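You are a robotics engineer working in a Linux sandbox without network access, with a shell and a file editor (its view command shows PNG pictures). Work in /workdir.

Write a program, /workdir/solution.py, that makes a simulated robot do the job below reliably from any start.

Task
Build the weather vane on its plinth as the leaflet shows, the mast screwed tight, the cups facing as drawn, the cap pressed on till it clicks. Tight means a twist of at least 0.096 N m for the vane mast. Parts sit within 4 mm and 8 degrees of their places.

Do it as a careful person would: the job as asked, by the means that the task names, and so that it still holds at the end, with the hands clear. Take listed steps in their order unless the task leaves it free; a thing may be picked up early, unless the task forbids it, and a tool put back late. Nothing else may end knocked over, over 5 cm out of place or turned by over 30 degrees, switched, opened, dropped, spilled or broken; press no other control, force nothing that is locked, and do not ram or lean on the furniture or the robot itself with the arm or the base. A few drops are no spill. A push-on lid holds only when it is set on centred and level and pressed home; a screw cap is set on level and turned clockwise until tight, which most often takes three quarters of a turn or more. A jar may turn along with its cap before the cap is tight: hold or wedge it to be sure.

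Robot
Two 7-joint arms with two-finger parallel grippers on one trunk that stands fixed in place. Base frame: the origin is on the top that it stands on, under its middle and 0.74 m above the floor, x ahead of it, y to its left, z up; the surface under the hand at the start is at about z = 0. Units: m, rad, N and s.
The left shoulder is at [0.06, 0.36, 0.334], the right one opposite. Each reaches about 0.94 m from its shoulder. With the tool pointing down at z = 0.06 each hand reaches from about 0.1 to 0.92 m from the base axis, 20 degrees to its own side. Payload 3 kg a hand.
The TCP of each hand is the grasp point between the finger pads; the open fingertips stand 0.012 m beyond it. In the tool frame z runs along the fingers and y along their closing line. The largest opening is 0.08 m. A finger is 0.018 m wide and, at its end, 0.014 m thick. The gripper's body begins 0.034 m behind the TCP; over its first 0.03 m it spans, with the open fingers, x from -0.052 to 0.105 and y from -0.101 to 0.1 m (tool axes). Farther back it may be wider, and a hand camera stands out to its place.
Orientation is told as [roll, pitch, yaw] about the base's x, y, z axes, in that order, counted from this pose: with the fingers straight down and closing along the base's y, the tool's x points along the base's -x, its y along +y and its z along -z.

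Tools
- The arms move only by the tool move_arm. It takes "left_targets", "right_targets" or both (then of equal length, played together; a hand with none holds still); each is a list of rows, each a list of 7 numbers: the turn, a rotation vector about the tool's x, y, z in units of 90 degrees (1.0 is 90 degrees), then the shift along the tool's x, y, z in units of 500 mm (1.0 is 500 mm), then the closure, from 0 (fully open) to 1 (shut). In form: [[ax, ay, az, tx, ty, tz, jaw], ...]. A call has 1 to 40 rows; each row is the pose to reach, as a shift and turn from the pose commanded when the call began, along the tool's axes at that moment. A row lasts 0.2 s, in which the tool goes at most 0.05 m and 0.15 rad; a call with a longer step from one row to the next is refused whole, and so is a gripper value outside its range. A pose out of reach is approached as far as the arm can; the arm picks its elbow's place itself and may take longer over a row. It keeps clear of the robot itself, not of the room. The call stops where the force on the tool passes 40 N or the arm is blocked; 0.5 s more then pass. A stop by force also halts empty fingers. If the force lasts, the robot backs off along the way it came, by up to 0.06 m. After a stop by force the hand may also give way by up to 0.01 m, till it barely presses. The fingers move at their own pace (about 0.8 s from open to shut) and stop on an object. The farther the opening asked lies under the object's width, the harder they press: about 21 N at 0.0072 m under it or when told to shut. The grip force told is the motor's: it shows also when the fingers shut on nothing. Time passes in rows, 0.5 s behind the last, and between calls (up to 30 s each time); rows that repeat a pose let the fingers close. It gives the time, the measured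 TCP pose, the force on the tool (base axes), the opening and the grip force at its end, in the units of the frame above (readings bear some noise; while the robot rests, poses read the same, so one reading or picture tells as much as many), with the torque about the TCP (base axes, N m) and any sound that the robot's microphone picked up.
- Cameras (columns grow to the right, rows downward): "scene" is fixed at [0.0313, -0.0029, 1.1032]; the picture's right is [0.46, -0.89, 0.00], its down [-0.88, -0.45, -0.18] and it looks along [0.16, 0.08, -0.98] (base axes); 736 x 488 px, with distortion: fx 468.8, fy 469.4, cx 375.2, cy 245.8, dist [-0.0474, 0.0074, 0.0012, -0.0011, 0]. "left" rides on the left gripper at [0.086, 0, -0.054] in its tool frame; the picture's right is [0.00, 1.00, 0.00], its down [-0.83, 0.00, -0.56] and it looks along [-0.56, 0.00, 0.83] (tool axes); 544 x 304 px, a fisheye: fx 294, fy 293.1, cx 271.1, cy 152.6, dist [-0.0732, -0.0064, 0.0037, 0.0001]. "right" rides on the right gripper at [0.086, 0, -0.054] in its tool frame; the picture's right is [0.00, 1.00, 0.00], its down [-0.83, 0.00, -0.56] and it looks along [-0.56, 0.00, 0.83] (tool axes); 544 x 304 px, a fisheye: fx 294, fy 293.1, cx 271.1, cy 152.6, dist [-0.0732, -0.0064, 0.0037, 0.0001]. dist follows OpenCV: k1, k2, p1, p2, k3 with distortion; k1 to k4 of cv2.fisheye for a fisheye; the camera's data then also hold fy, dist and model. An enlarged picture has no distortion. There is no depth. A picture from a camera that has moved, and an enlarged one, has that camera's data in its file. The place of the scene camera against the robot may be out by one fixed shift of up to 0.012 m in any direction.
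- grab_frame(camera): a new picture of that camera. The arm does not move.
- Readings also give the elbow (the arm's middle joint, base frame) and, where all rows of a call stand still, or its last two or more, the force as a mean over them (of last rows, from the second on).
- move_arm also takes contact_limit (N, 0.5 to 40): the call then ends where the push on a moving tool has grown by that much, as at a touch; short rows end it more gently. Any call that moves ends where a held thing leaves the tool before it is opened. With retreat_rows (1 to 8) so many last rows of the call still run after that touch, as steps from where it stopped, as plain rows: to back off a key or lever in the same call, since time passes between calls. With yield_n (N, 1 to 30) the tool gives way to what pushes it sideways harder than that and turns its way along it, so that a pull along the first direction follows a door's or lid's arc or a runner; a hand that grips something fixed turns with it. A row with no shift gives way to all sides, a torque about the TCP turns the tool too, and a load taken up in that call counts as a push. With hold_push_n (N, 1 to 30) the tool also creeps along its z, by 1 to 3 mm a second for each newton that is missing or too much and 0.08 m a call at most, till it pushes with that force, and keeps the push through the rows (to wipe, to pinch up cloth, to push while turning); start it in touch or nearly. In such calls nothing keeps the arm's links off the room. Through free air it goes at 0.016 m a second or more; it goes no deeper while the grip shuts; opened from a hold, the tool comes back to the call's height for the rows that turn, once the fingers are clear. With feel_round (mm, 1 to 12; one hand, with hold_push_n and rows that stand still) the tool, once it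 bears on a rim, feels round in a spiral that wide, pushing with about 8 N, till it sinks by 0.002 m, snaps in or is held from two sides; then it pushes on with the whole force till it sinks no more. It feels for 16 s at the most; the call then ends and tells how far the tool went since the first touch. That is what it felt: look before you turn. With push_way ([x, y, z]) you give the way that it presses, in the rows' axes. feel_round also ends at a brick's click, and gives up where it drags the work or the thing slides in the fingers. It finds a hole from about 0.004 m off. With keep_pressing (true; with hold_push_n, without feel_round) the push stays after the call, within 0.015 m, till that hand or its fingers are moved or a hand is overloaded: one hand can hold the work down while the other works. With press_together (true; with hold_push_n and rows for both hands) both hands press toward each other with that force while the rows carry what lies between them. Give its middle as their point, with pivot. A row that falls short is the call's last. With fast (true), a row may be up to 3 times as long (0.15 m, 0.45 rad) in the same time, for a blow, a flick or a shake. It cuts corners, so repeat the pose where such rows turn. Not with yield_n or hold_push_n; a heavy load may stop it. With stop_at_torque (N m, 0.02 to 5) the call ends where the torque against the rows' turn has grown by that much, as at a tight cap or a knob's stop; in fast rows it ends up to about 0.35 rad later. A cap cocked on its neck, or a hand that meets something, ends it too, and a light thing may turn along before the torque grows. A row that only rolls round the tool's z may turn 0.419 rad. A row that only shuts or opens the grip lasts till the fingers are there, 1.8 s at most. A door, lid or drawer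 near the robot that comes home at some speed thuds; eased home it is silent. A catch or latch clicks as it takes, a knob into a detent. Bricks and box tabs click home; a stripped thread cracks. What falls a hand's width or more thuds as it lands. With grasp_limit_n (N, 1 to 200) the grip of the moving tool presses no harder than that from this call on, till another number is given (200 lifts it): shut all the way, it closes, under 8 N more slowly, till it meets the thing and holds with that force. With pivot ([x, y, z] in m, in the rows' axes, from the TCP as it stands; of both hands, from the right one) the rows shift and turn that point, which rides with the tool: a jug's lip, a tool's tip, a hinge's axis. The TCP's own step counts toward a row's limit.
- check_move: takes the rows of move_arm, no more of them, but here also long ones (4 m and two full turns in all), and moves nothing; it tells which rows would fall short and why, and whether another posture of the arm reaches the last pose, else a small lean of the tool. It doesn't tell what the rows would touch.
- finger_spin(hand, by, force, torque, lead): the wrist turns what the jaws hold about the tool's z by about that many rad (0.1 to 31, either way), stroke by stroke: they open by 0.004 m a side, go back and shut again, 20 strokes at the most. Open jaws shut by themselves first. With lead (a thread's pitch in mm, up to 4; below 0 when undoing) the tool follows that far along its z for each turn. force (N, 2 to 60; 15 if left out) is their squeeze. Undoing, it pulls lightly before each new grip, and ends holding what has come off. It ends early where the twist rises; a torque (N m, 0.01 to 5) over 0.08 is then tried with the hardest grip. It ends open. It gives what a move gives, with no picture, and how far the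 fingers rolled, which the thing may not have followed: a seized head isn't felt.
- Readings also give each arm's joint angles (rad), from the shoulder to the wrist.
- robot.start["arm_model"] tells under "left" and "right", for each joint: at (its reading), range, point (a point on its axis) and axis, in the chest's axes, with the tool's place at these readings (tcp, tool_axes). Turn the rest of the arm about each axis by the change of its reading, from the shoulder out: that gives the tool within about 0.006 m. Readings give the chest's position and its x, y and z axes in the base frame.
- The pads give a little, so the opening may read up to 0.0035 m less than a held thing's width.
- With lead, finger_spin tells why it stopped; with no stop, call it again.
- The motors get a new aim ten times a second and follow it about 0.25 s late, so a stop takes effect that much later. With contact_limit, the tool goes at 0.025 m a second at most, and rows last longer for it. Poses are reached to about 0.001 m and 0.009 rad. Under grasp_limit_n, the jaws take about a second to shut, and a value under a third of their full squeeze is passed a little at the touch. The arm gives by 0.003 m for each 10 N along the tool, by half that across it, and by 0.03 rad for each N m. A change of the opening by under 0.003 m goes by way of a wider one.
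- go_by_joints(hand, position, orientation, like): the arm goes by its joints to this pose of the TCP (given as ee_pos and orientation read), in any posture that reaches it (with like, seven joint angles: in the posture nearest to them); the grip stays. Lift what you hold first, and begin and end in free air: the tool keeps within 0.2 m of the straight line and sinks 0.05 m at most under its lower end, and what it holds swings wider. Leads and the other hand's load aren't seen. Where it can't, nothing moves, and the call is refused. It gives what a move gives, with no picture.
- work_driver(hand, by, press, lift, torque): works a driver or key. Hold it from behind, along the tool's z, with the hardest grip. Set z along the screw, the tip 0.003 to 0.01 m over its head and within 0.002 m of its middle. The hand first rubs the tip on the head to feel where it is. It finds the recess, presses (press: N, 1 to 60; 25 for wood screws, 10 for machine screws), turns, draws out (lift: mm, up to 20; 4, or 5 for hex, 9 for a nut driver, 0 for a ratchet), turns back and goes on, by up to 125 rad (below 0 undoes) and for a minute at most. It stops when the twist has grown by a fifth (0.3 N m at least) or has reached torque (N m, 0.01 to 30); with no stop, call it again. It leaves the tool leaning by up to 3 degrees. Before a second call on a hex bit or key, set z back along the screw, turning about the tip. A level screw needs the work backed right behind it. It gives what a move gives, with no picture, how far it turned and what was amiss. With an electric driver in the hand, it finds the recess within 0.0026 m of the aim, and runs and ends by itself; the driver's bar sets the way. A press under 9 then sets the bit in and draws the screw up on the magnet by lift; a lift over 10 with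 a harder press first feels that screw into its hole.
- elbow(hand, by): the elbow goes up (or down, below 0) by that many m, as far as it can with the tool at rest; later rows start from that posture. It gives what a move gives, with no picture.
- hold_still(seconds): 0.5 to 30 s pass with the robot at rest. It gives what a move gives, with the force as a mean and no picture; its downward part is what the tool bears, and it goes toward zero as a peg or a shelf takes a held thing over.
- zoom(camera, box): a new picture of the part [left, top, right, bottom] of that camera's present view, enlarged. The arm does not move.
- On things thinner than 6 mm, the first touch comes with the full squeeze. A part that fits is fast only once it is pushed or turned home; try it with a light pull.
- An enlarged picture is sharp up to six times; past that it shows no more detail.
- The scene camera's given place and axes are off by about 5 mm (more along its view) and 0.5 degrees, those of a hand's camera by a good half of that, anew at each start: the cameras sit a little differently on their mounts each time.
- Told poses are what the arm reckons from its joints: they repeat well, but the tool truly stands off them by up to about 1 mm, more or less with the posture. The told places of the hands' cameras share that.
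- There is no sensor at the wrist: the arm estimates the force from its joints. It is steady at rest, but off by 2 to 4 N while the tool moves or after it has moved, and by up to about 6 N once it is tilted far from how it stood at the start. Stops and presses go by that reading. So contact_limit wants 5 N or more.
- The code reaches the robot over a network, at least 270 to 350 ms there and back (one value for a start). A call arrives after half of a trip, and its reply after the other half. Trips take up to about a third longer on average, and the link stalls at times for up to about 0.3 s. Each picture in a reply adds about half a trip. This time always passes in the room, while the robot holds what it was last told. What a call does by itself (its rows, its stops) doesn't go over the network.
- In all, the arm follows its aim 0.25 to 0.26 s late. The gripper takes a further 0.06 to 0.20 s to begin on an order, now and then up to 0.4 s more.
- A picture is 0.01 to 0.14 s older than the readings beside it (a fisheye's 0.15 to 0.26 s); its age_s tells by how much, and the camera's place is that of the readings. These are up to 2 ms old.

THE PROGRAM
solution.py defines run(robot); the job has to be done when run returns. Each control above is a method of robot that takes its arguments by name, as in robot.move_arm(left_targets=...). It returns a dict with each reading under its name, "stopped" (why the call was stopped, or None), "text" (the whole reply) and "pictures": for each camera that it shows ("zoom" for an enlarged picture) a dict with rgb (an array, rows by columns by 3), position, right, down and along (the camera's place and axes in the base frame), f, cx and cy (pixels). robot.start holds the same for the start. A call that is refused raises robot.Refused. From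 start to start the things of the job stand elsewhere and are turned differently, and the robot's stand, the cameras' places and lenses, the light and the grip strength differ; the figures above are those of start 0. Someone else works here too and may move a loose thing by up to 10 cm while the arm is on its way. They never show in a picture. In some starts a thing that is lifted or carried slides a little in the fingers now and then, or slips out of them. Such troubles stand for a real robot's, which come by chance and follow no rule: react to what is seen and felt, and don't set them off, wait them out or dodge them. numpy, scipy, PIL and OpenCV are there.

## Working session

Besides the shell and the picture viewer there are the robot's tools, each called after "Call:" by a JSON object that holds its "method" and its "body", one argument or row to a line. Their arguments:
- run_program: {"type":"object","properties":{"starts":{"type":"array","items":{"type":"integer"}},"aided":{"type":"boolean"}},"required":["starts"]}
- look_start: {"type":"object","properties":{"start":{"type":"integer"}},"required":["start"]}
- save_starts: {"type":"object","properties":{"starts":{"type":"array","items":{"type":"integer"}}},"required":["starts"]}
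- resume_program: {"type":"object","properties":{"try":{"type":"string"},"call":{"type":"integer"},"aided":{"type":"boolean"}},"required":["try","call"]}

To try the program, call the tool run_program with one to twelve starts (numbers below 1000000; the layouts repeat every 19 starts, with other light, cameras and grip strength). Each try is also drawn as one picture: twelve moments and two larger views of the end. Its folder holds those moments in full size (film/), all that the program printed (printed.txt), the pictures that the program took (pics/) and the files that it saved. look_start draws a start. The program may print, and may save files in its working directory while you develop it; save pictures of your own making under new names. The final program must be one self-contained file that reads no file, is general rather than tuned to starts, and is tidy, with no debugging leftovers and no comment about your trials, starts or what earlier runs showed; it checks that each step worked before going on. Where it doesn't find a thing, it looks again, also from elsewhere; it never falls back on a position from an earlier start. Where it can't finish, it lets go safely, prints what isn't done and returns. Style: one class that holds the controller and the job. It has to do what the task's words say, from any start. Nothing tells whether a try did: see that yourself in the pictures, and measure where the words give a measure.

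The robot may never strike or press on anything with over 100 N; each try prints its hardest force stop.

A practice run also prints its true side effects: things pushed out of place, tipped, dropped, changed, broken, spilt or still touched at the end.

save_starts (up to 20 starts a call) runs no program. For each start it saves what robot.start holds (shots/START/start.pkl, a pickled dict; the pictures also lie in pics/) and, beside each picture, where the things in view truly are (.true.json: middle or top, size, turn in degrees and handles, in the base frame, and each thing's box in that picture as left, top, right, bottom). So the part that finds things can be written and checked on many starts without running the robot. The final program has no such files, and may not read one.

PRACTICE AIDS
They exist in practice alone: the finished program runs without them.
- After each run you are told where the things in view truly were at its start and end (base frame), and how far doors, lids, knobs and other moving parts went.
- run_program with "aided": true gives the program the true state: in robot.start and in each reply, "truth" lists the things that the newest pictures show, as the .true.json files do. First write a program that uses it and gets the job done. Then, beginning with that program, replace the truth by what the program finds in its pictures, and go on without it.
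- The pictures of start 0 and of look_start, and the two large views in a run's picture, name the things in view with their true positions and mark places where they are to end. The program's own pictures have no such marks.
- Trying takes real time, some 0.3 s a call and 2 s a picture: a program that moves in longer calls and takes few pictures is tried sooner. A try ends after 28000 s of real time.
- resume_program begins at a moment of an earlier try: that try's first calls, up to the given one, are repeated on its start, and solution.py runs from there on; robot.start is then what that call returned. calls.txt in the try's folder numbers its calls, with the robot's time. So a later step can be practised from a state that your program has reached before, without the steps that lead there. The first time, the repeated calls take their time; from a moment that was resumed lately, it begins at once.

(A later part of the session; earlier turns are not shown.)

```bash
cd /workdir && cat dev/p2_kit.py
```

```text
# ----------------------------------------------------------------------------------------------------- the kit

HALF = range(0, 91, 10)


def grips(points, closing, width, cost=0.0, leans=range(-90, 91, 10), back=0):
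    """Tool poses that put the middle of the pads on the points, leaning about the closing line by so many degrees."""
    down = X if closing is Z else unit(closing * closing[2] - Z)
    result = []
    for point, lean, side in itertools.product(points, leans, (1, -1)):
        along = rot(closing * np.radians(lean)) @ down
        turn = np.stack([np.cross(side * closing, along), side * closing, along], 1)
        result.append(Record(T=pose((point - (3 + back) * along) * MM, turn), width=width * MM, cost=cost))
    return result


def turns(count, flips=False):
    """The poses in which a part looks the same; one that flips turns over about the height given."""
    result = [yawed(k * 2 * PI / count) for k in range(count)]
    return result + [pose(Z * 2 * flips * MM, rot(X * PI)) @ T for T in result] if flips else result


def part_model(solids, marks=(), same=(np.eye(4),), rests=(-Z,), peg=0, grips=(), spacing=5, dyed=None):
    """A part's model.  Its stances are, for each way to rest, the turns about the upright that look unlike."""
    m = model(solids, marks, spacing, same=same, rests=unit(np.array(rests)), peg=peg * MM, grips=grips, stances=[])
    m.dyed, m.body = m.solids[:dyed], part_model(solids[:-1]) if peg else m
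    for rest in m.rests:
        alike = sum(rest @ T[:3, :3] @ rest > 0.99 for T in same)
        yaws = np.radians(np.arange(0, 360 / alike, 5 if m.radius > 0.06 else 15)) if alike < 12 else [0]
        m.stances.append([rot(Z * yaw) @ aligning(rest, -Z) for yaw in yaws])
    return m


def bores(height):
    return [(ring(4.2, height + 0.01), Z), (ring(4.2, -0.01), -Z)]


def tab(length, width, depth):
    return np.concatenate([box(length, width, (1.1 - depth, 0.2)), box(length - 1.6, width - 1.6, (-depth, 0))])


def cone_of_cup(*profile):
    return lathe(*profile) @ rot(Y * PI / 2).T + 25 * Z


def build_kit():
    """The parts.  Each has its origin where it rests on its seat, and z up as built.

    `peg` is how far it reaches into its seat, and `rests` are its own directions that can point down on a table.
    """
    rose = [(np.array([a + (0.4,), b + (0.4,)]), Z) for a, b in
            (((0, 0), (17.2, 17.2)), ((17.2, 17.2), (45, 0)), ((17.2, -17.2), (45, 0)))]
    flat, aside = [-Z, Y, -Y], np.array([-0.21, 0.91, -0.36])
    return {
        'plinth': part_model([box(130, 130, (-24.5, 0)), lathe((3, 0), (3, 10.3), (2.1, 11.2))],
                        [(ring(45.2, 0.4, 96), Z)] + around(rose + [hole(53, 6.4, 26.4, 0)], 4),
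                       same=turns(4), spacing=7),
        'mast': part_model([drum(10, 0, 84.5, 0.8), lathe((3, 84.5), (3, 190.5), (2, 192))],
                      same=turns(12), rests=[-Z, X], spacing=4, dyed=1,
                      grips=grips([(0, 0, 173)], Y, 6, leans=[0]) + grips([(0, 0, 72)], Y, 20, 1.5)),
        'tile': part_model([box(40, 6, (0, 36), 1.1), tab(26, 6, 11)], same=turns(2), rests=flat, peg=11,
                      grips=grips([(0, 0, 25)], X, 40, 0.3) + grips([(0, 0, 9)], X, 40, 3)
                      + grips([(x, 0, 26) for x in (-9, 9)], Y, 6)),
        'bead': part_model([drum(9, 0, 14, 1.5)], bores(14), same=turns(12, 7), rests=[-Z, X], peg=0,
                      grips=grips([(0, 0, 11)], Y, 18, 0, HALF) + grips([(0, 0, 7)], Y, 18, 0.5, HALF, 2)),
        'shaft': part_model([box(200, 12, (5, 16)), drum(12, 0, 20, 1)],
                       [hole(80, 20.5, 4.5, 16), hole(-80, 20.5, 4.5, 16)] + bores(20), same=turns(2),
                       rests=[-Z, Y], peg=0,
                       grips=grips([(0, 0, 12)], Y, 24) + grips([(x, 0, 12) for x in (-45, 45)], Y, 12, 3)
                       + grips([(0, 0, 10)], Z, 20, 3, range(0, 360, 10))),
        'fin': part_model([plate([(-30, 0), (26, 0), (4, 38), (-45, 38)], 4), tab(20, 4, 10)], same=turns(1),
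                     rests=flat, peg=10, grips=grips([(-3, 0, 23)], Y, 4) + grips([(-25, 0, 29)], Y, 4, 2)
                     + grips([(-20, 0, 19.5)], Z, 39, 3, range(0, 360, 10))
                     + grips([(0, 0, -10)], X, 20, 4, range(0, 360, 10))),
        'head': part_model([plate([(-18, 0), (42, 0), (42, 1.7), (-18, 32)], 4), tab(20, 4, 10)], same=turns(1),
                      rests=flat, peg=10, grips=grips([(-3, 0, 15)], Y, 4) + grips([(-10, 0, 21)], Y, 4, 1)
                      + grips([(0, 0, -10)], X, 20, 4, range(0, 360, 10))),
        'spacer': part_model([drum(7, 0, 42, 0.5)], bores(42), same=turns(12, 21), rests=[-Z, X], peg=0,
                        grips=grips([(0, 0, 37)], Y, 14, 0, HALF) + grips([(0, 0, 28)], Y, 14, 0.5, HALF, 3)),
        'cross': part_model([box(152, 16, (0, 10)), box(16, 152, (0, 10)), drum(12, 0, 22, 1)],
                       around([hole(66, 8.4, 8.4, 10)], 4) + bores(22), same=turns(4), rests=[-Z, Z], peg=0,
                       grips=grips([(0, 0, 21)], unit(X + Y), 24) + grips([(0, 0, 21)], Y, 24)
                       + grips([(42, 0, 7)], Y, 16, 3, range(0, 360, 10))),
        'cup': part_model([cone_of_cup((14, -16), (21, 16), (20.1, 16.6)), box(14, 14, (0, 10)), tab(8, 8, 9)],
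                     same=turns(1), rests=[-Z, X, -X, aside, aside * (1, -1, 1)], peg=9,
                     grips=grips([(0, 0, 25)], X, 33, 0.7, range(-130, 131, 10), back=14)
                     + [grip for roll in (0, -0.35, 0.35, -0.7, 0.7)
                        for grip in grips([(-6, 0, 25)], rot(X * roll) @ Y, 36, abs(roll), range(-135, 136, 15))]),
        'cap': part_model([lathe((9, 0), (9, 14.5), (7.5, 16.2), (5, 17.4), (1, 18))], same=turns(12), rests=[-Z, X, Z],
                     peg=0, grips=grips([(0, 0, 13)], Y, 18, 0, HALF) + grips([(0, 0, 10)], Y, 18, 0.5, HALF, 2)),
    }


KIT = build_kit()

# What stands round the plinth, counted from the board's top under its middle: the board with its label, points on the
# leaflet that leans behind it, and how much room the arms have ahead and to the left.
BOARD = model([box((-132, 210), (-418, 418), (-19, 0))], spacing=50)
LABEL = model([box((-126, -104), 112, (0, 0.5))], spacing=50)
LEAFLET = np.array([(0.235 + 0.25 * z, y, z) for z in np.arange(-0.01, 0.26, 0.015) for y in np.linspace(-0.22, 0.22, 31)])
ROOM = np.array([0.415, 0.635])

# The edges of a fully open finger that its own hand's camera sees, in the tool's frame.
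FINGER_EDGES = np.array([[(9, 43, -6.2), (9, 48, -6.2)], [(-9, 41.5, -5.95), (-9, 47.5, -5.95)],
                         [(-8, 48.56, -6), (8, 48.56, -6)], [(9, 49.4, -5), (9, 49.36, 6)],
                         [(9, 54.35, -5), (9, 54.24, 6)], [(9, 42, 8.9), (9, 52, 8.9)],
                         [(-9, 48.28, -7), (-9, 53.44, -17)], [(9, 56.02, -7), (9, 64.79, -20)],
                         [(9, 48.28, -7), (9, 56.92, -20)]])
OPEN_FINGERS = model([], [(edge * (1, side, 1), unit(X - Z)) for edge in FINGER_EDGES for side in (1, -1)])


@functools.lru_cache(maxsize=None)
def hand_model(opening):
    """The hand as boxes in the tool's frame, for an opening in whole millimetres."""
    half = opening / 2
    fingers = [box(18, (half, half + 14.5), (-6, 12)), box(20, (half + 8, half + 22), (-20, -6)),
               box(22, (half + 6, half + 27), (-34, -20))]
    body = [box(40, 202, (-50, -34)), box(52, 206, (-100, -50)), box(44, 206, (-150, -100)), box(88, 88, (-160, -108)),
            box((-53, -26), 34, (-80, -42)), box((72, 92), 32, (-60, -41)), box((68, 108), 32, (-82, -50)),
            box((25, 70), 16, (-104, -63))]
    m = model(fingers + [finger * (1, -1, 1) for finger in fingers] + body, spacing=8)
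    m.boxes = np.array([bounds(solid) for solid in m.solids])
    return m


def bounds(points):
    """The middle and the half sizes of the box round the points."""
    return (points.min(0) + points.max(0)) / 2, (points.max(0) - points.min(0)) / 2
```

```bash
cd /workdir && cat dev/p6_job.py
```

```text
# ----------------------------------------------------------------------------------------------------- the job

TOOL_DOWN = np.diag([-1.0, 1.0, -1.0])
COMPASS = ('red', 'green', 'blue', 'yellow')  # north, west, south, east: anticlockwise from above
PLINTH_HEIGHT = 24.5 * MM
SPINDLE_TIP = 192 * MM
APPROACH = 0.06
SWEEP = PI / 3

# How far a thing may be off from where it is expected: as a rule, and after a mishap.
RESTING = slack(3, 0.4, 5, 1), slack(6, 6, 12, 3)
HELD = slack(1.2, 2, 2), slack(4, 8, 8), slack(4, 8, 8, 14)
SEATED = slack(1, 1.5, 2, 1.5), slack(2, 4, 8, 4), slack(4, 10, 12, 9)
SWAYING = slack(0.8, 2.5, 1.2), slack(1, 4, 2), slack(1, 4, 7)
FIXED = slack(1, 0.3, 1), slack(2, 0.8, 2, 1.5)


def make_thing(name, colour, base=None, place=(0, 0, 0), yaw=0.0, entry=None, proud=0):
    """A thing of the kit with its seat on another one.

    It first meets that one `entry` above the seat, and stays `proud` of it until it is screwed or pressed home.
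    """
    m, local = KIT[name], yawed(yaw, np.array(place) * MM)
    seat = Record(base=base, local=local, entry=entry or m.peg or SPINDLE_TIP - local[2, 3], proud=proud * MM)
    return Record(name=name, colour=colour, model=m, seat=seat, T=None, built=base is None, handy=None, spot=None,
                  spins=name in ('shaft', 'cross'))


def leaflet(plinth):
    """The steps of the leaflet.  Each is a list of parts, which may go on in any order."""
    quarters = [k * PI / 2 for k in range(4)]
    mast = make_thing('mast', 'wood', plinth, entry=11.2 * MM, proud=4)
    shaft = make_thing('shaft', 'wood', mast, (0, 0, 98.5), -PI / 2)
    cross = make_thing('cross', 'wood', mast, (0, 0, 160.5))
    return [[mast],
            [make_thing('tile', colour, plinth, rot(Z * way) @ (53, 0, 0), way + PI / 2)
             for way, colour in zip(quarters, COMPASS)],
            [make_thing('bead', 'white', mast, (0, 0, 84.5))],
            [shaft],
            [make_thing('fin', 'blue', shaft, (-80, 0, 16)), make_thing('head', 'red', shaft, (80, 0, 16))],
            [make_thing('spacer', 'black', mast, (0, 0, 118.5))],
            [cross],
            [make_thing('cup', colour, cross, rot(Z * way) @ (66, 0, 10), way - PI / 2)
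             for way, colour in zip(quarters, ('white', 'white', 'white', 'red'))],
            [make_thing('cap', 'black', mast, (0, 0, 184.3), proud=1)]]


def levelled(T):
    return yawed(heading(T[:3, 0]), T[:3, 3])


class VaneBuilder:
    """The controller and the job.  A move that goes wrong raises RuntimeError, and the step is taken up again."""

    def __init__(self, robot):
        self.robot, self.reading = robot, robot.start
        self.hands = [self.make_hand('left', 1), self.make_hand('right', -1)]
        self.hands[0].other, self.hands[1].other = self.hands[::-1]
        self.plinth = make_thing('plinth', 'brown')
        self.steps = leaflet(self.plinth)
        self.parts = [part for step in self.steps for part in step]
        self.board = Record(model=BOARD, T=pose((0.3, 0, 0.02)), built=True)
        self.walls = np.array([0.72, 0.53])
        self.stand = as_balls([(-0.01, 0, z) for z in np.arange(0, 1, 0.04)] + [(0.04, 0, 0.04)], 0.06)
        self.fixtures, self.free = self.stand, np.zeros((0, 3))
        self.unsure, self.clicked, self.tried, self.failures = True, False, None, []
        self.random = np.random.default_rng(0)
        self.read()

    def make_hand(self, name, side):
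        start = self.robot.start
        picture = start['pictures'][name]
        hand = Record(name=name, side=side, arm=make_arm(start['arm_model'][name], np.array(start['chest position'])),
                      lens=picture, aim=self.told_pose(name), closure=0.0, load=None, grasp=None, trail=[],
                      work=None, calibrated=False)
        axes = np.stack([picture['right'], picture['down'], picture['along']], 1)
        hand.mount = inv(hand.aim) @ pose(picture['position'], rot(rotvec(axes)))
        hand.rest = pose((0.36, 0.38 * side, 0.52), TOOL_DOWN @ rot(Y * 0.25))
        hand.rest_q = inverse(hand.arm, hand.rest)[0][0]
        return hand

    @property
    def floor(self):
        return 0.03 if self.plinth.T is None else self.plinth.T[2, 3] - PLINTH_HEIGHT

    def place(self, seat):
        """The pose of a seat, also of one on a part that is still to be built in."""
        return (seat.base.T if seat.base.built else self.place(seat.base.seat)) @ seat.local

    # ------------------------------------------------------------------------------------------------- the steps

    def build(self):
        steps = list(self.steps)
        try:
            while steps:
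                self.take_step(steps[0])
                del steps[0]
        except (RuntimeError, self.robot.Refused) as trouble:
            print(f'Stopped, as {trouble}.')
        self.withdraw()
        left = [f'{part.colour} {part.name}' for step in steps for part in step]
        print(f'Not done: {", ".join(left)}.' if left else 'The weather vane is built.')

    def take_step(self, step):
        self.failures = []
        for allowed in range(8 + 2 * len(step), -1, -1):
            try:
                while not self.advance(step):
                    pass
                return
            except (RuntimeError, self.robot.Refused) as trouble:
                if not allowed:
                    raise
                print(f'Trying again, as {trouble}.')
                self.failures += [(self.tried.hand, self.tried.q)] if self.tried else []
                self.unsure = True

    def advance(self, step):
        """Makes the next move of a step, and tells whether that ended it."""
        self.tried = None
        for hand in self.hands:
            self.back_off(hand)
        holder = next((hand for hand in self.hands if hand.load), None)
        waiting = [part for part in step if not part.built]
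        if holder:
            self.deliver(holder, any(part is holder.load for part in waiting))
        elif self.unsure:
            self.survey()
        elif waiting:
            self.pick(self.next_pick(waiting))
        else:
            finish = {'mast': self.tighten, 'fin': self.true_up, 'cup': self.true_up, 'cap': self.press_home}
            if step[0].name in finish:
                finish[step[0].name](*step)
            return True
        return False

    def next_pick(self, waiting):
        """A way to take a part that will be hard to get at later, else one of the step, else one in its way."""
        loose = [part for part in self.parts if not part.built and part.T is not None]
        later = [part for part in loose if not any(part is other for other in waiting)]
        waiting = [part for part in waiting if part.T is not None]
        for part in later:
            if part.handy is None:
                part.handy = self.will_be_handy(part, part.T)
        plans = itertools.chain((self.plan_aside(part) for part in later if not part.handy),
                                (self.plan(part, part.seat, self.surroundings(part)) for part in waiting),
                                (self.plan_aside(part) for part in waiting),
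                                (self.plan_aside(part) for part in loose for other in waiting
                                 if part is not other and norm((part.T - other.T)[:3, 3]) < 0.11))
        plan = next(filter(None, plans), None)
        if not plan:
            raise RuntimeError('no part of it can be reached' if waiting else 'a part is not to be seen')
        return plan[0]

    def deliver(self, hand, due):
        """Sets the held part into its seat if it is due and the grip suits; else stands it on the board."""
        part = hand.load
        self.inspect(hand, part, HELD)
        option = self.plan_held(hand, part.seat) if due and not part.spot else None
        if option:
            self.set_in(option)
        else:
            self.set_aside(hand, self.spots(part))

    def withdraw(self):
        """Puts down what a hand still holds, and takes both hands clear."""
        for hand in sorted(self.hands * 2, key=lambda hand: hand.load is None):
            try:
                self.back_off(hand)
                if hand.load:
                    self.set_aside(hand, self.spots(hand.load, for_good=True))
                self.travel(hand, hand.rest, hand.rest_q)
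            except (RuntimeError, self.robot.Refused) as trouble:
                print(f'The {hand.name} hand is not clear yet, as {trouble}.')

    # ---------------------------------------------------------------------------------------------- handling parts

    def go_to(self, option):
        """Takes the hand to where an option begins."""
        self.tried = option
        self.make_room(option)
        if not option.hand.load:
            self.open(option.hand, option.opening)
        self.travel(option.hand, option.start, option.start_q)
        option.hand.work = option

    def reach_for(self, option, leeways):
        """Takes a close look at the part, then brings the fingers to it."""
        hand, part, expected = option.hand, option.part, option.part.T
        self.go_to(option)
        if not self.inspect(hand, part, leeways):
            raise RuntimeError(f'the {part.name} is not where it was')
        if gap_between(part.model, expected, part.T) > 0.015:
            raise RuntimeError(f'the {part.name} has moved')
        T = part.T @ inv(expected) @ option.T
        self.move(hand, shifted(T, Z * max(0, self.floor + 0.7 * MM - self.lowest(T, option.opening))), pace=8 * MM)

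    def pick(self, option):
        hand, part = option.hand, option.part
        self.reach_for(option, RESTING)
        self.open(hand, 0)
        self.clicked = False
        if not 2 * MM < hand.opening < option.grip.width + 8 * MM:
            raise RuntimeError(f'the fingers missed the {part.name}')
        hand.load, hand.grasp, part.lay = part, inv(hand.T) @ part.T, part.T
        self.move(hand, shifted(hand.aim, Z * 0.012), shifted(hand.aim, Z * 0.05), pace=0.01)
        hand.work = None

    def let_go(self, hand):
        """Opens the fingers and draws them back."""
        hand.load = None
        self.open(hand, hand.work.opening)
        back = -hand.aim[:3, 2]
        self.move(hand, shifted(hand.aim, 0.01 * back), shifted(hand.aim, APPROACH * back), pace=0.015)
        hand.work = None

    def back_off(self, hand):
        """Takes a hand whose work was broken off straight up into free air."""
        option, hand.work = hand.work, None
        if option:
            if not hand.load:
                self.open(hand, option.opening)
            rise = max(option.start[2, 3], option.T[2, 3] + 0.04) - hand.T[2, 3]
            if rise > 0:
                self.move(hand, shifted(hand.aim, Z * rise), pace=8 * MM)

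    def set_aside(self, hand, spots):
        part = hand.load
        option = next(filter(None, (self.plan_held(hand, spot) for spot in spots)), None)
        part.spot = part.handy = None
        if not option:
            raise RuntimeError(f'there is no place for the {part.name}')
        self.go_to(option)
        self.move(hand, shifted(option.T, Z * 8 * MM), pace=0.015)
        self.move(hand, shifted(option.T, -Z * 1.5 * MM), pace=MM, contact_limit=8)
        part.T = self.place(option.seat) @ option.same
        self.let_go(hand)
        if not self.inspect(hand, part, RESTING):
            raise RuntimeError(f'the {part.name} did not stay where it was put')

    def set_in(self, option):
        """Sets the held part into its seat, watched by the other hand, and sees that it stays there."""
        hand, part, seat = option.hand, option.part, option.seat
        self.go_to(option)
        hand.grasp = hand.grasp @ inv(option.same)
        self.read()
        self.post_watcher(option)
        self.find_hole(hand, part)
        rest = max(option.drop, seat.proud)
        for beyond in 1.5 * MM, 3 * MM, 4.5 * MM:
            level = (self.unloaded(seat.base) @ seat.local)[2, 3] + rest
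            reach = max(0, (hand.aim @ hand.grasp)[2, 3] - level + beyond)
            self.move(hand, shifted(hand.aim, -Z * reach), pace=max(1.5 * MM, reach / 20), contact_limit=10)
            self.watch(hand, part)
            if self.height(part) < rest + 2.5 * MM:
                break
        else:
            raise RuntimeError(f'the {part.name} sticks on its way in')
        self.turn_true(hand, seat.base)
        self.let_go(hand)
        self.check_seated(hand, part)

    def check_seated(self, hand, part):
        part.T, part.built = shifted(self.place(part.seat), Z * part.seat.proud), True
        part.built = self.watch(hand, part) and self.sits(part)
        if not part.built:
            raise RuntimeError(f'the {part.name} does not sit right')

    def find_hole(self, hand, part):
        """Pecks at the seat, correcting after each peck, until the part's tip is in."""
        entry, tip, lag = part.seat.entry, -Z * part.model.peg, np.zeros(3)
        self.watch(hand, part)
        for peck in range(20):
            lag += (apply(hand.aim @ hand.grasp, tip) - apply(part.T, tip) - lag) * (0.5, 0.5, 0)
            dither = self.random.normal(0, 0.03 * MM * peck, 3) * (1, 1, 0)
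            aim = shifted(levelled(self.place(part.seat)) @ inv(hand.grasp), Z * entry + lag + dither)
            if norm(rotvec((inv(aim) @ hand.T)[:3, :3])) > 0.25:
                raise RuntimeError(f'the {part.name} has slid in the fingers')
            above = shifted(aim, Z * 6 * MM)
            if peck:
                lift = shifted(hand.aim, Z * (above - hand.aim)[2, 3])
                self.move(hand, lift, above, above, shifted(aim, -Z * 3.5 * MM), pace=2.5 * MM)
            else:
                self.move(hand, shifted(aim, Z * 0.012), above, pace=5 * MM)
            if not self.watch(hand, part):
                raise RuntimeError(f'the {part.name} is not to be seen at its seat')
            if self.height(part) < entry - 2 * MM:
                return
        raise RuntimeError(f'the {part.name} does not go in')

    def height(self, part):
        return (inv(self.place(part.seat)) @ part.T)[2, 3]

    def sits(self, part):
        off = inv(self.place(part.seat)) @ part.T
        for same in part.model.same:
            T = off @ same
            error = angle(T[:3, 2], Z) if len(part.model.same) >= 12 else norm(rotvec(T[:3, :3]))
            if error < 0.11 and norm(T[:3, 3] - Z * np.clip(T[2, 3], 0, part.seat.proud)) < 3.5 * MM:
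                return True
        return False

    def askew(self, base):
        """How far the arrow or the rotor has to turn to face as drawn."""
        return wrap(heading(self.place(base.seat)[:3, 0]) - heading(base.T[:3, 0])) if base.spins else 0

    def turn_true(self, hand, base):
        """Turns the arrow or the rotor to face as drawn, by the part that the hand holds in it."""
        turn = self.askew(base)
        if abs(turn) > 0.015:
            self.swing(hand, base.T[:3, 3], turn)
< truncated lines 315-669 >
...T, twist in zip(forward(hand.arm, seeds)[0], twists)], seeds)
        return postures[np.isfinite(costs)]

    # ---------------------------------------------------------------------------------------------------- looking

    def look(self, hand, centre, radius):
        """An enlarged picture of a ball of space from a hand's camera."""
        local = apply(inv(hand.T @ hand.mount), centre)
        lens, off_axis = hand.lens, angle(local, Z)
        size = np.array(lens['rgb'].shape[1::-1])
        pixel = lens['f'] * off_axis * (1 + lens['dist'][0] * off_axis ** 2) * unit(local[:2])
        half = np.clip(lens['f'] * radius / norm(local), 45, 150)
        middle = np.clip(pixel + (lens['cx'], lens['cy']), half, size - half)
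        return self.zoom(hand, [*(middle - half), *(middle + half)])

    def zoom(self, hand, frame):
        picture = self.robot.zoom(camera=hand.name, box=[int(v) for v in frame])['pictures']['zoom']
        return make_view(picture['rgb'], hand.T @ hand.mount, picture['f'], picture['cx'], picture['cy'])

    def calibrate(self, hand):
        """Finds how the camera sits on the hand from its view of the open fingers."""
        views = [self.look(hand, apply(hand.T, (0, side * 0.05, -0.003)), 0.028) for side in (1, -1)]
        fingers = Record(model=OPEN_FINGERS, T=hand.T, pivot=hand.mount[:3, 3], slack=slack(5, 0.35, 0.35))
        fit(views, [fingers])
        if fingers.match > 0.75:
            hand.mount, hand.calibrated = inv(fingers.T) @ hand.T @ hand.mount, True

    def overview(self, first):
        """Enlarged pictures of the board from above by both hands; after the first ones, from somewhere else."""
        views = []
        for hand in self.hands:
            ahead, aside = (0, 0) if first else self.random.uniform((-0.02, -0.08), (0.12, 0.08))
            T = pose((0.31 + ahead, self.board.T[1, 3] + hand.side * (0.24 + aside), 0.365),
                     TOOL_DOWN @ rot(Y * (0.3 + 2 * ahead)))
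            self.open(hand, 0.08)
            self.travel(hand, T, inverse(hand.arm, T)[0][0])
        for hand in self.hands:
            if not hand.calibrated:
                self.calibrate(hand)
            views += [self.zoom(hand, (left, 10, left + 220, 230)) for left in (40, 162, 284) if hand.calibrated]
        return views

    def survey(self):
        """Finds the loose parts anew.  While one is missing or doubtful, it looks again from elsewhere."""
        views, found = [], []
        sought = sorted((part for part in self.parts if not part.built),
                        key=lambda part: -norm(bounds(np.concatenate(part.model.dyed))[1]) + (part.colour == 'black'))
        for attempt, needed in enumerate((0.55, 0.45, 0.4, 0.35)):
            views += self.overview(first=attempt == 0)
            if views and (self.plinth.T is not None or self.find_plinth(views)):
                self.sort_out(views, [part for part in self.parts if part.built] + found)
                found += [part for part in sought if not any(part is other for other in found)
                          and self.find_part(views, part, found, needed)]
                if len(found) == len(sought):
                    break
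        if self.plinth.T is None:
            raise RuntimeError('the plinth is not to be seen')
        for part in sought:
            if not any(part is other for other in found):
                part.T = None
        self.map_board(views)
        self.unsure = False

    def sort_out(self, views, known):
        for view in views:
            classify(view, self.board)
            for thing in *self.hand_models(), Record(model=LABEL, T=self.board.T), *known:
                blot(view, thing)

    def find_plinth(self, views):
        """Finds the plinth, and north by the colours of the compass on it."""
        for view in views:
            classify(view, self.board)
        best = find(views, self.plinth, self.hand_models(), lambda view, pixel: self.board.T[2, 3])
        if best.score < 0.3:
            return False
        point = part_model([box((14, 32), 10, (0, 0.5))])
        self.plinth.T = levelled(max((best.T @ same for same in best.model.same), key=lambda T: sum(
            agreement(views, Record(model=point, colour=colour, T=T @ yawed(k * PI / 2)))[0]
            for k, colour in enumerate(COMPASS))))
        self.board.T = yawed(wrap(heading(best.T[:3, 0]), PI / 2), best.T[:3, 3] - Z * PLINTH_HEIGHT)
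        self.walls = self.board.T[:2, 3] + ROOM
        return True

    def find_part(self, views, part, found, needed):
        def ground_at(view, pixel):
            top = self.plinth.T[2, 3]
            return top if lies_over(self.plinth, back_project(view, pixel, top)) else self.floor

        likely = [T for T in (self.place(part.seat) if part.seat.base.built else None, part.T) if T is not None]
        others = [thing for thing in self.known() if thing.built] + found + self.hand_models()
        best = find(views, part, others, ground_at, likely)
        if best.score < needed:
            return False
        if part.T is None or gap_between(part.model, part.T, best.T) > 6 * MM:
            part.handy = None
        part.T, part.spot = best.T, None
        if self.sits(part):
            part.built, part.T = True, shifted(self.place(part.seat), Z * part.seat.proud)
        for view in views:
            blot(view, part)
        return True

    def map_board(self, views):
        """Notes the bare places on the board, the low wooden holders and the leaflet that stands behind it."""
        grid = apply(self.board.T, [(x, y, 0) for x in np.arange(-0.11, 0.18, 0.01) for y in np.arange(-0.39, 0.4, 0.01)])
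        bare, holders = np.zeros(len(grid), bool), [np.zeros((0, 3))]
        for view in views:
            empty = cv2.erode(np.uint8(view.maps['board'] > 0.3) & view.open, np.ones((25, 25)), borderValue=0)
            bare |= cv2.remap(empty, np.float32(project(view, grid))[None], None, cv2.INTER_NEAREST)[0] > 0
            wood = cv2.erode(np.uint8(view.maps['wood'] > 0.5) & view.open, RIM[:5, :5])
            holders.append(back_project(view, np.argwhere(wood[::4, ::4])[:, ::-1] * 4, self.floor + 0.01))
        holders = np.unique((np.concatenate(holders) / (5 * MM)).round(), axis=0) * 5 * MM
        holders[:, 2] = self.floor + 0.009
        self.free = grid[bare]
        self.fixtures = np.concatenate([self.stand, as_balls(holders), as_balls(apply(self.board.T, LEAFLET), 0.008)])

    def hand_models(self):
        return [Record(model=hand_model(round(hand.opening / MM)), T=hand.T) for hand in self.hands]

    def inspect(self, hand, thing, leeways):
        """Measures a thing with one hand's camera, and tells whether it was recognised."""
        view = self.look(hand, apply(thing.T, thing.model.middle), thing.model.radius + 0.012)
        return self.accept(self.measure([view], thing, leeways))

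    def watch(self, hand, part):
        """Measures a part and the thing that it goes onto with both cameras; tells whether the part was recognised."""
        base = part.seat.base
        centre = apply(self.place(part.seat), Z * (min(self.height(part), part.seat.entry) + 8 * MM))
        views = [self.look(h, centre, 0.045) for h in (hand, hand.other)]
        views[1].slack = slack(0.8, 0.12, 0.12)
        lower = self.measure(views, base, SWAYING if base.spins else FIXED)
        self.accept(lower)
        upper = self.measure(views, part, HELD if hand.load else SEATED)
        fit(views, [lower, upper], self.hand_models() + self.known(base, part), search=False)
        self.accept(lower)
        return self.accept(upper)

    def measure(self, views, thing, leeways):
        """The best fit of a thing's model near its expected pose; the leeway is widened while the fit is poor."""
        holder = next((hand for hand in self.hands if hand.load is thing), None)
        m = showing(thing.model, thing.T) if leeways is RESTING else thing.model
        pivot = apply(inv(holder.grasp), Z * 3 * MM) if holder else m.middle
        expected = self.unloaded(thing) if leeways is FIXED or leeways is SWAYING else thing.T
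        trials = []
        for wide, leeway in enumerate(leeways):
            trials.append(Record(thing=thing, holder=holder, model=m, T=expected, slack=leeway, pivot=pivot, wide=wide))
            fit([Record(**vars(view)) for view in views], trials[-1:], self.hand_models() + self.known(thing))
            if trials[-1].match - 0.03 * wide > 0.8:
                break
        best = max(trials, key=lambda trial: trial.match - 0.05 * trial.wide)
        best.slack = leeways[0]
        return best

    def accept(self, trial):
        """Takes a fitted pose as the thing's own if enough of its edges were found."""
        if trial.match > 0.5:
            self.carry(trial.thing, trial.T)
            if trial.holder:
                trial.holder.grasp = inv(trial.holder.T) @ trial.T
        return trial.match > 0.5

    def unloaded(self, thing):
        """The pose of a built thing when nothing presses on it: level on its seat."""
        home = thing.T if thing is self.plinth else self.place(thing.seat)
        return yawed(heading((home if thing.name == 'mast' else thing.T)[:3, 0]), home[:3, 3])

    def carry(self, base, T):
        """Gives a thing a new pose; all that is built on it goes along."""
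        for part in self.parts:
            if part.built and part.seat.base is base:
                self.carry(part, T @ inv(base.T) @ part.T)
        base.T = T

    def post_watcher(self, option):
        """Brings the free hand's camera to where it sees the part's seat from the side."""
        hand, watcher, part = option.hand, option.hand.other, option.part
        self.open(watcher, 0.08)
        target = apply(self.place(part.seat), Z * (part.seat.entry - part.model.peg + 4 * MM))
        holding = shifted(option.T, Z * part.seat.entry)
        screens = [Record(model=hand_model(round(hand.opening / MM)), T=holding)] + self.known(part, part.seat.base)
        first_sight = unit((apply(holding, hand.mount[:3, 3]) - target) * (1, 1, 0))
        balls = [self.robot_balls(hand, q) for q in (*option.postures, hand.q)]
        self.view_from_aside(watcher, target, screens, balls,
                             lambda sights: 3 * (sights @ first_sight) ** 2 + 3 * (sights[:, 2] + 0.35) ** 2)

    def view_from_aside(self, hand, target, screens, balls, dislike):
        """Takes a hand to a free place from which its camera sees the target, if there is one."""
        way, rise, distance, roll, pan, nod = self.random.uniform(
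            (-PI, 0.1, 0.2, -1.6, -0.5, -0.2), (PI, 1.0, 0.5, 1.6, 0.5, 0.3), (2500, 6)).T
        sights = Rotation.from_euler('yz', np.stack([rise, way], 1))
        cameras = np.tile(np.eye(4), (len(way), 1, 1))
        cameras[:, :3, :3] = (sights.as_matrix() @ np.stack([Y, Z, X], 1)
                              @ Rotation.from_euler('xyz', np.stack([-nod, pan, roll], 1)).as_matrix())
        cameras[:, :3, 3] = target - distance[:, None] * sights.apply(X)
        tools = cameras @ inv(hand.mount)
        tools = tools[(tools[:, 2, 3] > self.floor + 0.05) & (hand.side * (tools[:, 1, 3] - target[1]) > -0.05)]
        postures, costs = inverse(hand.arm, tools)
        costs += 0.15 * norm(postures - hand.q)
        if self.in_view(hand, target):
            tools, postures, costs = np.vstack([tools, [hand.T]]), np.vstack([postures, hand.q]), np.append(costs, -0.3)
        eyes = (tools @ hand.mount)[:, :3, 3]
        costs += dislike(unit(target - eyes)) + 7 * norm(target - eyes)
        spots = target + np.concatenate([ring(8 * MM, z, 6) for z in (0, 6 * MM)])
        balls, boxes = np.concatenate([self.surroundings(), *balls]), self.hand_boxes(hand)
        ranking = []
        for k in np.argsort(costs)[:np.isfinite(costs).sum()]:
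            if len(ranking) > 2 and costs[k] > sorted(ranking)[2][0]:
                break
            if self.gaps(hand, postures[k][None], boxes, balls)[0] > 0.012:
                ranking.append((costs[k] + 8 * hidden(eyes[k], spots, screens, 0).mean(), k))
        for _, k in sorted(ranking)[:6]:
            route = self.route(hand, postures[k], rounds=1)
            if route is not None:
                return self.follow(hand, route, tools[k])

    @staticmethod
    def in_view(hand, point):
        x, y, z = apply(inv(hand.T @ hand.mount), point)
        return abs(x) < 0.6 * z and -0.35 * z < y < 0.25 * z

    # -------------------------------------------------------------------------------------------------- the robot

    def told_pose(self, name):
        turn = Rotation.from_euler('xyz', self.reading[name + '_orientation']).as_matrix()
        return pose(self.reading[name + '_ee_pos'], turn @ TOOL_DOWN)

    def read(self):
        for hand in self.hands:
            hand.T, hand.q = self.told_pose(hand.name), np.array(self.reading[hand.name + '_joint angles'])
            hand.opening = max(0.0, self.reading[hand.name + '_opening'])
            if hand.load:
                hand.load.T = hand.T @ hand.grasp

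    def call(self, control, **arguments):
        self.reading = getattr(self.robot, control)(**arguments)
        self.read()
        self.clicked |= 'snap' in self.reading['text'] or 'click' in self.reading['text']
        return self.reading

    def move(self, hand, *poses, pace=0.04, **options):
        """Moves the tool straight from pose to pose, by at most `pace` in a row."""
        rows, back = [], inv(hand.aim)
        last = np.zeros(6)
        for T in poses:
            relative = back @ T
            goal = np.concatenate([rotvec(relative[:3, :3]), relative[:3, 3]])
            count = int(max(norm((goal - last)[:3]) / 0.12, norm((goal - last)[3:]) / pace)) + 1
            rows += [[*(row[:3] / (PI / 2)), *(row[3:] / 0.5), hand.closure]
                     for row in np.linspace(last, goal, count + 1)[1:]]
            last = goal
        reply = self.call('move_arm', **{hand.name + '_targets': np.array(rows).tolist()}, **options)
        return self.after_move(hand, poses[-1], reply, touching='contact_limit' in options)

    def after_move(self, hand, aim, reply, touching=False):
        """Keeps track of the commanded pose and of the load; tells whether the move ran to its end."""
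        complete = not reply['stopped'] and 'out of reach' not in reply['text']
        hand.aim = aim if complete else hand.T
        if hand.load and hand.opening < 2 * MM:
            part, hand.load = hand.load, None
            part.T = part.lay
            raise RuntimeError(f'the {part.name} slipped out of the fingers')
        if not complete and not touching:
            raise RuntimeError(reply['stopped'] or 'a pose is out of reach')
        return complete

    def open(self, hand, opening, limit=200):
        if abs(hand.closure - (1 - opening / 0.08)) > 0.01:
            hand.closure = 1 - opening / 0.08
            self.move(hand, hand.aim, grasp_limit_n=limit)
```

```bash
cd /workdir && sed -n 310,500p dev/p6_job.py
```

```text
    def turn_true(self, hand, base):
        """Turns the arrow or the rotor to face as drawn, by the part that the hand holds in it."""
        turn = self.askew(base)
        if abs(turn) > 0.015:
            self.swing(hand, base.T[:3, 3], turn)
            self.carry(base, twisted(base.T, np.append(np.zeros(5), turn), base.T[:3, 3]))

    def swing(self, hand, point, turn):
        """Turns the tool about the upright through a point."""
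        twists = np.linspace(0, (0, 0, 0, 0, 0, turn), 2 + int(abs(turn) / 0.04))[1:]
        self.move(hand, *(twisted(hand.aim, twist, point) for twist in twists), pace=8 * MM)

    def true_up(self, *parts):
        """Sees that the arrow or the rotor, with these parts in it, faces as drawn."""
        base = parts[0].seat.base
        if abs(self.askew(base)) > 0.024 + 0.01 * len(self.failures):
            option = self.best_way(parts, lambda part: [grip for grip in part.model.grips if grip.cost < 2.5])
            self.reach_for(option, SEATED)
            self.post_watcher(option)
            self.open(option.hand, 0)
            self.watch(option.hand, option.part)
            self.turn_true(option.hand, base)
            self.let_go(option.hand)
            self.check_seated(option.hand, option.part)
            if abs(self.askew(base)) > 0.024:
                raise RuntimeError(f'the {base.name} does not face as drawn')

    def best_way(self, parts, grips_of, roll=0):
        """The best way to bring a hand to one of some built parts; `roll` weighs room for the wrist to turn."""
        options = [option for hand, part in itertools.product(self.hands, parts)
                   for option in self.pickings(hand, part, grips_of(part), self.surroundings(part))]
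        for option in options:
            option.cost += roll * (option.q[6] - (option.hand.arm.low[6] + option.hand.arm.high[6]) / 2) ** 2
        plan = self.cheapest([[option] for option in options])
        if not plan:
            raise RuntimeError(f'the {parts[0].name} is out of reach')
        return plan[0]

    def tighten(self, mast):
        """Spins the mast down by its spindle, then turns it tight by the post, which gives the fingers more hold."""
        option = self.best_way([mast], lambda part: grips([(0, 0, 173)], Y, 6, leans=[0]), roll=1)
        hand, stops = option.hand, 0
        self.reach_for(option, SEATED)
        for _ in range(4):
            reply = self.call('finger_spin', hand=hand.name, by=18 if not stops else 4, force=40, torque=0.05, lead=1.0)
            hand.aim, hand.closure = hand.T, 1 - hand.opening / 0.08
            stops = stops + 1 if reply['stopped'] else 0
            if stops == 2:
                break
        self.let_go(hand)
        mast.T = self.place(mast.seat)
        option = self.plan_sweep(mast)
        hand = option.hand
        self.reach_for(option, SEATED)
        for stroke in range(2):
            if stroke:
                self.swing(hand, mast.T[:3, 3], SWEEP)
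            self.open(hand, 0, limit=28)
            self.swing(hand, mast.T[:3, 3], -SWEEP)
            self.feel(hand)
            self.open(hand, option.opening)
            self.feel(hand)
        self.let_go(hand)
        self.post_watcher(option)
        self.check_seated(hand, mast)
        if self.height(mast) > 1.8 * MM:
            raise RuntimeError('the mast is not screwed home')
        mast.T = self.place(mast.seat)

    def feel(self, hand):
        return self.call('hold_still', seconds=1.0)[hand.name + '_moment'][2]

    def press_home(self, cap):
        """Presses the cap home with the shut fingertips, harder each time, until it clicks."""
        option = self.best_way([cap], lambda part: grips([(0, 0, 33)], Y, 0, leans=[0]))
        hand = option.hand
        self.reach_for(option, SEATED)
        self.open(hand, 0)
        above = hand.aim
        for limit in 12, 20, 30:
            self.move(hand, shifted(above, -Z * 0.02), pace=MM, contact_limit=limit)
            self.move(hand, above, pace=5 * MM)
            if self.clicked:
                break
        self.let_go(hand)
        cap.built = self.inspect(hand, cap, SEATED) and self.sits(cap)
        if not (cap.built and self.clicked):
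            raise RuntimeError('the cap has not clicked home')

    # --------------------------------------------------------------------------------------------------- planning

    def plan(self, part, seat, balls):
        """The best pair of a way to take the part and a way to bring it to the seat with that same grip."""
        chains = []
        for hand in self.hands:
            pickings = self.pickings(hand, part, part.model.grips, balls)
            usable = [grip for grip in part.model.grips if any(option.grip is grip for option in pickings)]
            settings = self.settings(hand, part, usable, seat, balls)
            chains += [[first, then] for first in pickings for then in settings if then.grip is first.grip]
        return self.cheapest(chains)

    def plan_held(self, hand, seat):
        held = Record(T=inv(hand.grasp), width=hand.opening, cost=0.0)
        options = self.settings(hand, hand.load, [held], seat, self.surroundings(hand.load))
        return (self.cheapest([[option] for option in options]) or [None])[0]

    def plan_aside(self, part):
        """A way to move a part to a handier spot, if it is one that stands by itself."""
        balls = self.surroundings(part)
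        if part.name in ('tile', 'fin', 'head') or not self.cheapest(
                [[option] for hand in self.hands for option in self.pickings(hand, part, part.model.grips, balls)]):
            return None
        for spot in self.spots(part):
            plan = self.plan(part, spot, balls)
            if plan:
                part.spot = spot
                return plan
        return None

    def plan_sweep(self, mast):
        """A way to take the mast by its post from which the hand can swing clockwise round it."""
        chains, balls, post = [], self.surroundings(mast), grips([(0, 0, 72)], Y, 20)
        for hand in self.hands:
            options = self.pickings(hand, mast, post, balls)
            for first in options:
                turned = [yawed(-SWEEP * share)[:3, :3] @ first.T[:3, :3] for share in (0, 0.5, 1)]
                chain = [option for R in turned for option in options if option.grip is first.grip
                         and np.allclose(option.T[:3, :3], R, atol=0.05) and norm(option.q - first.q) < 1.6]
                chains += [chain] * (len(chain) == 3)
        plan = self.cheapest(chains)
        if not plan:
            raise RuntimeError('there is no room to tighten the mast')
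        plan[0].postures = np.vstack([option.postures for option in plan])
        return plan[0]

    def will_be_handy(self, part, T):
        """Whether the part, lying at T, can be taken to its seat when its turn comes."""
        turn = next(k for k, step in enumerate(self.steps) if any(part is other for other in step))
        before = [other for step in self.steps[:turn] for other in step if not other.built]
        ghosts = [as_balls(apply(self.place(other.seat), other.model.points))
                  for other in before + self.steps[turn] if other is not part]
        plan = self.plan(Record(model=part.model, T=T), part.seat,
                         np.concatenate([self.surroundings(part, *before), *ghosts]))
        return bool(plan) and sum(option.cost for option in plan) < 9

    def spots(self, part, for_good=False):
        """Free places on the board where the part can stand and will be handy, the roomiest first."""
        if part.spot:
            yield part.spot
        others = self.surroundings(part)
        room = cdist(self.free[:, :2], others[others[:, 2] > self.floor + 0.012, :2]).min(1)
        room -= norm(part.model.corners[:, :2]).max()
        merit = (room.clip(max=0.08) + 0.7 * norm(self.free - self.plinth.T[:3, 3]).clip(max=0.26)
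                 - 0.1 * norm(self.free - part.T[:3, 3]) + self.random.normal(0, 0.008, len(room)))
        for k in [k for k in np.argsort(-merit) if room[k] > 0.015][:16]:
            T = yawed(self.random.uniform(-PI, PI), (*self.free[k, :2], self.floor + part.model.peg))
            if for_good or self.will_be_handy(part, T):
                yield Record(base=self.board, local=inv(self.board.T) @ T, entry=0.02)

    def pickings(self, hand, part, grips_, balls):
        """The ways in which the hand reaches the part where it lies."""
        options = []
        for grip, same in itertools.product(grips_, part.model.same):
            T, opening = part.T @ same @ grip.T, min(0.08, grip.width + 0.018)
            rise = max(0, self.floor + MM - self.lowest(T, opening)) if T[2, 2] < 0.1 else np.inf
            if rise < 8 * MM:
                T = shifted(T, Z * rise)
                options.append(Record(grip=grip, T=T, start=shifted(T, -APPROACH * T[:3, 2]), opening=opening,
                                      seat=None, own=part.T, cost=grip.cost + 1 + T[2, 2] + 150 * rise))
        return self.in_reach(hand, part, options, balls)

    def settings(self, hand, part, grips_, seat, balls):
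        """The ways in which the hand reaches a seat with the part."""
        options, goal = [], levelled(self.place(seat))
        for grip, same in itertools.product(grips_, part.model.same):
            T = goal @ same @ grip.T
            if T[2, 2] < 0.2 and grip.cost < 2.5:
                options.append(Record(grip=grip, T=T, start=shifted(T, Z * (seat.entry + 0.025)), same=same, seat=seat,
                                      own=goal, opening=min(0.08, grip.width + 0.012), cost=1 + T[2, 2]))
        return self.in_reach(hand, part, options, balls)

    def in_reach(self, hand, part, options, balls):
        if not options:
            return []
        starts, start_costs = inverse(hand.arm, [option.start for option in options])
        ends, end_costs = inverse(hand.arm, [option.T for option in options], starts)
        balls = np.concatenate([balls, self.robot_balls(hand.other, hand.other.rest_q)])
        for option, start, end, cost in zip(options, starts, ends, np.maximum(start_costs, end_costs)):
            option.hand, option.part, option.start_q, option.q, option.balls = hand, part, start, end, balls
            option.checks = [self.arm_risk, self.hand_risk]
            option.cost += cost + 0.02 * norm(start - hand.q) ** 2 + 3 * max(0, -0.06 - hand.side * option.T[1, 3])
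```

```bash
cd /workdir && sed -n 500,672p dev/p6_job.py
```

```text
            option.cost += cost + 0.02 * norm(start - hand.q) ** 2 + 3 * max(0, -0.06 - hand.side * option.T[1, 3])
            failures = [norm(end - q) < 0.5 for other, q in self.failures if other is hand]
            option.cost += 0.4 * len(failures) + 2 * sum(failures) ** 3 + (np.inf if norm(end - start) > 0.8 else 0)
        return [option for option in options if option.cost < 50]

    @staticmethod
    def cheapest(chains):
        """The chain of options with the least cost.  Risks add to the cost and are only worked out where needed."""
        queue = sorted((sum(option.cost for option in chain), k) for k, chain in enumerate(chains))
        while queue:
            bound, k = heapq.heappop(queue)
            option = max(chains[k], key=lambda option: len(option.checks))
            if sum(option.cost for option in chains[k]) <= bound:
                if not option.checks:
                    return chains[k]
                option.cost += option.checks.pop()(option)
            total = sum(option.cost for option in chains[k])
            if np.isfinite(total):
                heapq.heappush(queue, (total, k))
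        return None

    @staticmethod
    def hand_risk(option):
        """How near the hand comes to other things.  Where the spindle is in its way, the part slides the last bit."""
        T, boxes, option.drop = option.T, hand_model(round(option.opening / MM)).boxes, 0.0
        balls = option.balls[norm(option.balls[:, :3] - apply(T, -0.09 * Z)) < 0.21 + option.balls[:, 3]]
        top = option.seat.entry + 0.025 if option.seat else 0.05
        if option.seat:
            drops = np.arange(0, max(MM, option.seat.entry - 0.025), 4 * MM)
            first = bisect.bisect(drops, False, key=lambda drop: box_gap(shifted(T, Z * drop), boxes, balls) > 5 * MM)
            option.drop = drops[min(first, len(drops) - 1)]
        own, T = shifted(option.own, Z * option.drop), shifted(T, Z * option.drop)
        retreat = [shifted(T, -back * T[:3, 2]) for back in (0, 0.015, 0.035, APPROACH)]
        option.path = [shifted(T, Z * rise) for rise in np.linspace(0, top - option.drop, 3)] + retreat[1:]
        gap = 1
        for step in option.path:
            gap = min(gap, box_gap(step, boxes, balls))
            if gap < 2.5 * MM:
                return np.inf
        own = as_balls(apply(own, option.part.model.points))
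        if any(box_gap(step, boxes, own) < 0.7 * MM for step in retreat):
            return np.inf
        return 2 * max(0, 1 - gap / 0.012) ** 2 + 15 * option.drop

    def arm_risk(self, option):
        option.postures, costs = inverse(option.hand.arm, [option.path[k] for k in (0, 2, -1)], option.q)
        gaps = self.gaps(option.hand, option.postures, hand_model(round(option.opening / MM)).boxes, option.balls)
        return 0 if np.isfinite(costs).all() and gaps.min() > 2.5 * MM else np.inf

    @staticmethod
    def lowest(T, opening):
        boxes = hand_model(round(opening / MM)).boxes
        return T[2, 3] + (boxes[:, 0] @ T[2, :3] - boxes[:, 1] @ np.abs(T[2, :3])).min()

    def known(self, *left_out):
        return [t for t in (self.plinth, *self.parts) if t.T is not None and not any(t is out for out in left_out)]

    def surroundings(self, *left_out):
        return np.concatenate([self.fixtures] + [as_balls(apply(t.T, t.model.points)) for t in self.known(*left_out)])

    @staticmethod
    def robot_balls(hand, q):
        """Balls round an arm and its hand, with some room to spare."""
        T, balls = links(hand.arm, q[None])
        grid = [(0, y, z, 40) for y in (-70, -35, 0, 35, 70) for z in (-55, -95, -130)]
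        grid += [(0, y, -8, 24) for y in (-45, -15, 15, 45)] + [(88, 0, -60, 30), (50, 0, -80, 25), (-40, 0, -60, 28)]
        grid = np.array(grid) * MM
        return np.concatenate([balls[0], np.hstack([apply(T[0], grid[:, :3]), grid[:, 3:]])]) + (0, 0, 0, 0.015)

    def gaps(self, hand, postures, boxes, balls):
        """For each posture, the least distance of the arm and its hand from the balls and the walls."""
        result = []
        for T, own in zip(*links(hand.arm, postures)):
            moving = own[4:]
            high = balls[balls[:, 2] + balls[:, 3] > (moving[:, 2] - moving[:, 3]).min() - 0.03]
            middles, halves = apply(T, boxes[:, 0]), boxes[:, 1] @ np.abs(T[:3, :3]).T
            result.append(min(box_gap(T, boxes, np.concatenate([balls, own[:13]])),
                              (cdist(moving[:, :3], high[:, :3]) - moving[:, 3:] - high[:, 3]).min(initial=1),
                              (self.walls - (middles + halves)[:, :2]).min(),
                              (self.walls - moving[:, :2] - moving[:, 3:]).min(),
                              (moving[:, 2] - moving[:, 3]).min() - self.floor,
                              (middles - halves)[:, 2].min() - self.floor + 2.5 * MM))
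        return np.array(result)

    def hand_boxes(self, hand):
        boxes = hand_model(round(hand.opening / MM)).boxes
        if hand.load is None:
            return boxes
        return np.concatenate([boxes, [bounds(apply(hand.grasp, solid)) for solid in hand.load.model.solids]])

    def make_room(self, option):
        """Sends the other arm to rest if it stands in the way of an option."""
        hand = option.hand
        boxes, balls = hand_model(round(option.opening / MM)).boxes, self.robot_balls(hand.other, hand.other.q)
        if self.gaps(hand, np.vstack([option.postures, option.start_q]), boxes, balls).min() < 2.5 * MM:
            self.park(hand.other)

    def park(self, hand):
        """Sends an arm to rest, after the other one if that is in its way."""
        for mover in hand, hand.other, hand:
            if norm(hand.q - hand.rest_q) > 0.2:
                self.follow(mover, self.route(mover, mover.rest_q) or [], mover.rest)

    def travel(self, hand, T, q):
        """Goes through free air to a pose and posture."""
        route = self.route(hand, q)
        if route is None:
            self.park(hand.other)
            route = self.route(hand, q, rounds=6)
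        if route is None:
            raise RuntimeError('there is no free way for the arm')
        self.follow(hand, route, T)

    def follow(self, hand, route, end):
        for q in route:
            T = end if q is route[-1] else forward(hand.arm, q[None])[0][0]
            hand.trail.append(hand.q)
            reply = self.call('go_by_joints', hand=hand.name, position=T[:3, 3].tolist(), like=q.tolist(),
                              orientation=Rotation.from_matrix(T[:3, :3] @ TOOL_DOWN).as_euler('xyz').tolist())
            self.after_move(hand, T, reply)

    def route(self, hand, goal, rounds=2):
        """The postures on the shortest free way to another one; None if no way is found."""
        if norm(goal - hand.q) < 1e-3:
            return []
        boxes, ends = self.hand_boxes(hand), np.array([hand.q, goal])
        balls = np.concatenate([self.surroundings(hand.load), self.robot_balls(hand.other, hand.other.q)])
        end_gaps, end_places = self.gaps(hand, ends, boxes, balls), forward(hand.arm, ends)[0][:, :3, 3]

        def risk(first, last):
            postures = np.linspace(first, last, 4 + int(np.abs(last - first) @ (20, 20, 12, 14, 6, 6, 3)))
            places = forward(hand.arm, postures)[0][:, :3, 3]
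            line = np.linspace(places[0], places[-1], 20)
            if cdist(places, line).min(1).max() > 0.17 or places[:, 2].min() < line[:, 2].min() - 0.04:
                return np.inf
            need, worst = (end_gaps + 0.08 * cdist(places, end_places)).min(1).clip(max=0.02) - 2 * MM, 0
            for k in (2, 0, 1, 3):
                gaps = self.gaps(hand, postures[k::4], boxes, balls)
                if (gaps < need[k::4].clip(max=8 * MM)).any():
                    return np.inf
                worst = max(worst, (need[k::4] - gaps).max())
            return 250 * worst

        nodes, risks = np.vstack([ends, hand.rest_q, *hand.trail[-3:]]), {}
        for _ in range(rounds):
            vias = self.vias(hand, ends)
            nodes = np.vstack([nodes, vias[self.gaps(hand, vias, boxes, balls) > 8 * MM]])
            lengths = 0.7 + cdist(nodes, nodes)
            for leg in risks:
                lengths[leg] = lengths[leg[::-1]] = lengths[leg] + risks[leg]
            for _ in range(200):
                before, way = dijkstra(lengths, indices=0, return_predecessors=True)[1], [1]
                while way[0] > 0:
                    way.insert(0, before[way[0]])
                if way[0] < 0:
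                    break
                leg = next((leg for leg in zip(way, way[1:]) if leg not in risks and leg[::-1] not in risks), None)
                if leg is None:
                    return list(nodes[way[1:]])
                risks[leg] = risk(*nodes[list(leg)])
                lengths[leg] = lengths[leg[::-1]] = lengths[leg] + risks[leg]
        return None

    def vias(self, hand, ends, count=24):
        """Random postures round the ends of a way and between them, mostly higher up."""
        seeds = ends[0] + self.random.uniform(-1, 2, (count, 1)).clip(0, 1) * (ends[1] - ends[0])
        twists = self.random.normal((0, 0.03 * hand.side, 0.15, 0, 0, 0), [0.07] * 3 + [0.15] * 3, (count, 6))
        twists *= self.random.uniform(0.2, 1.5, (count, 1))
        postures, costs = inverse(hand.arm, [twisted(T, twist, T[:3, 3])
                                             for T, twist in zip(forward(hand.arm, seeds)[0], twists)], seeds)
        return postures[np.isfinite(costs)]

    # ---------------------------------------------------------------------------------------------------- looking
```

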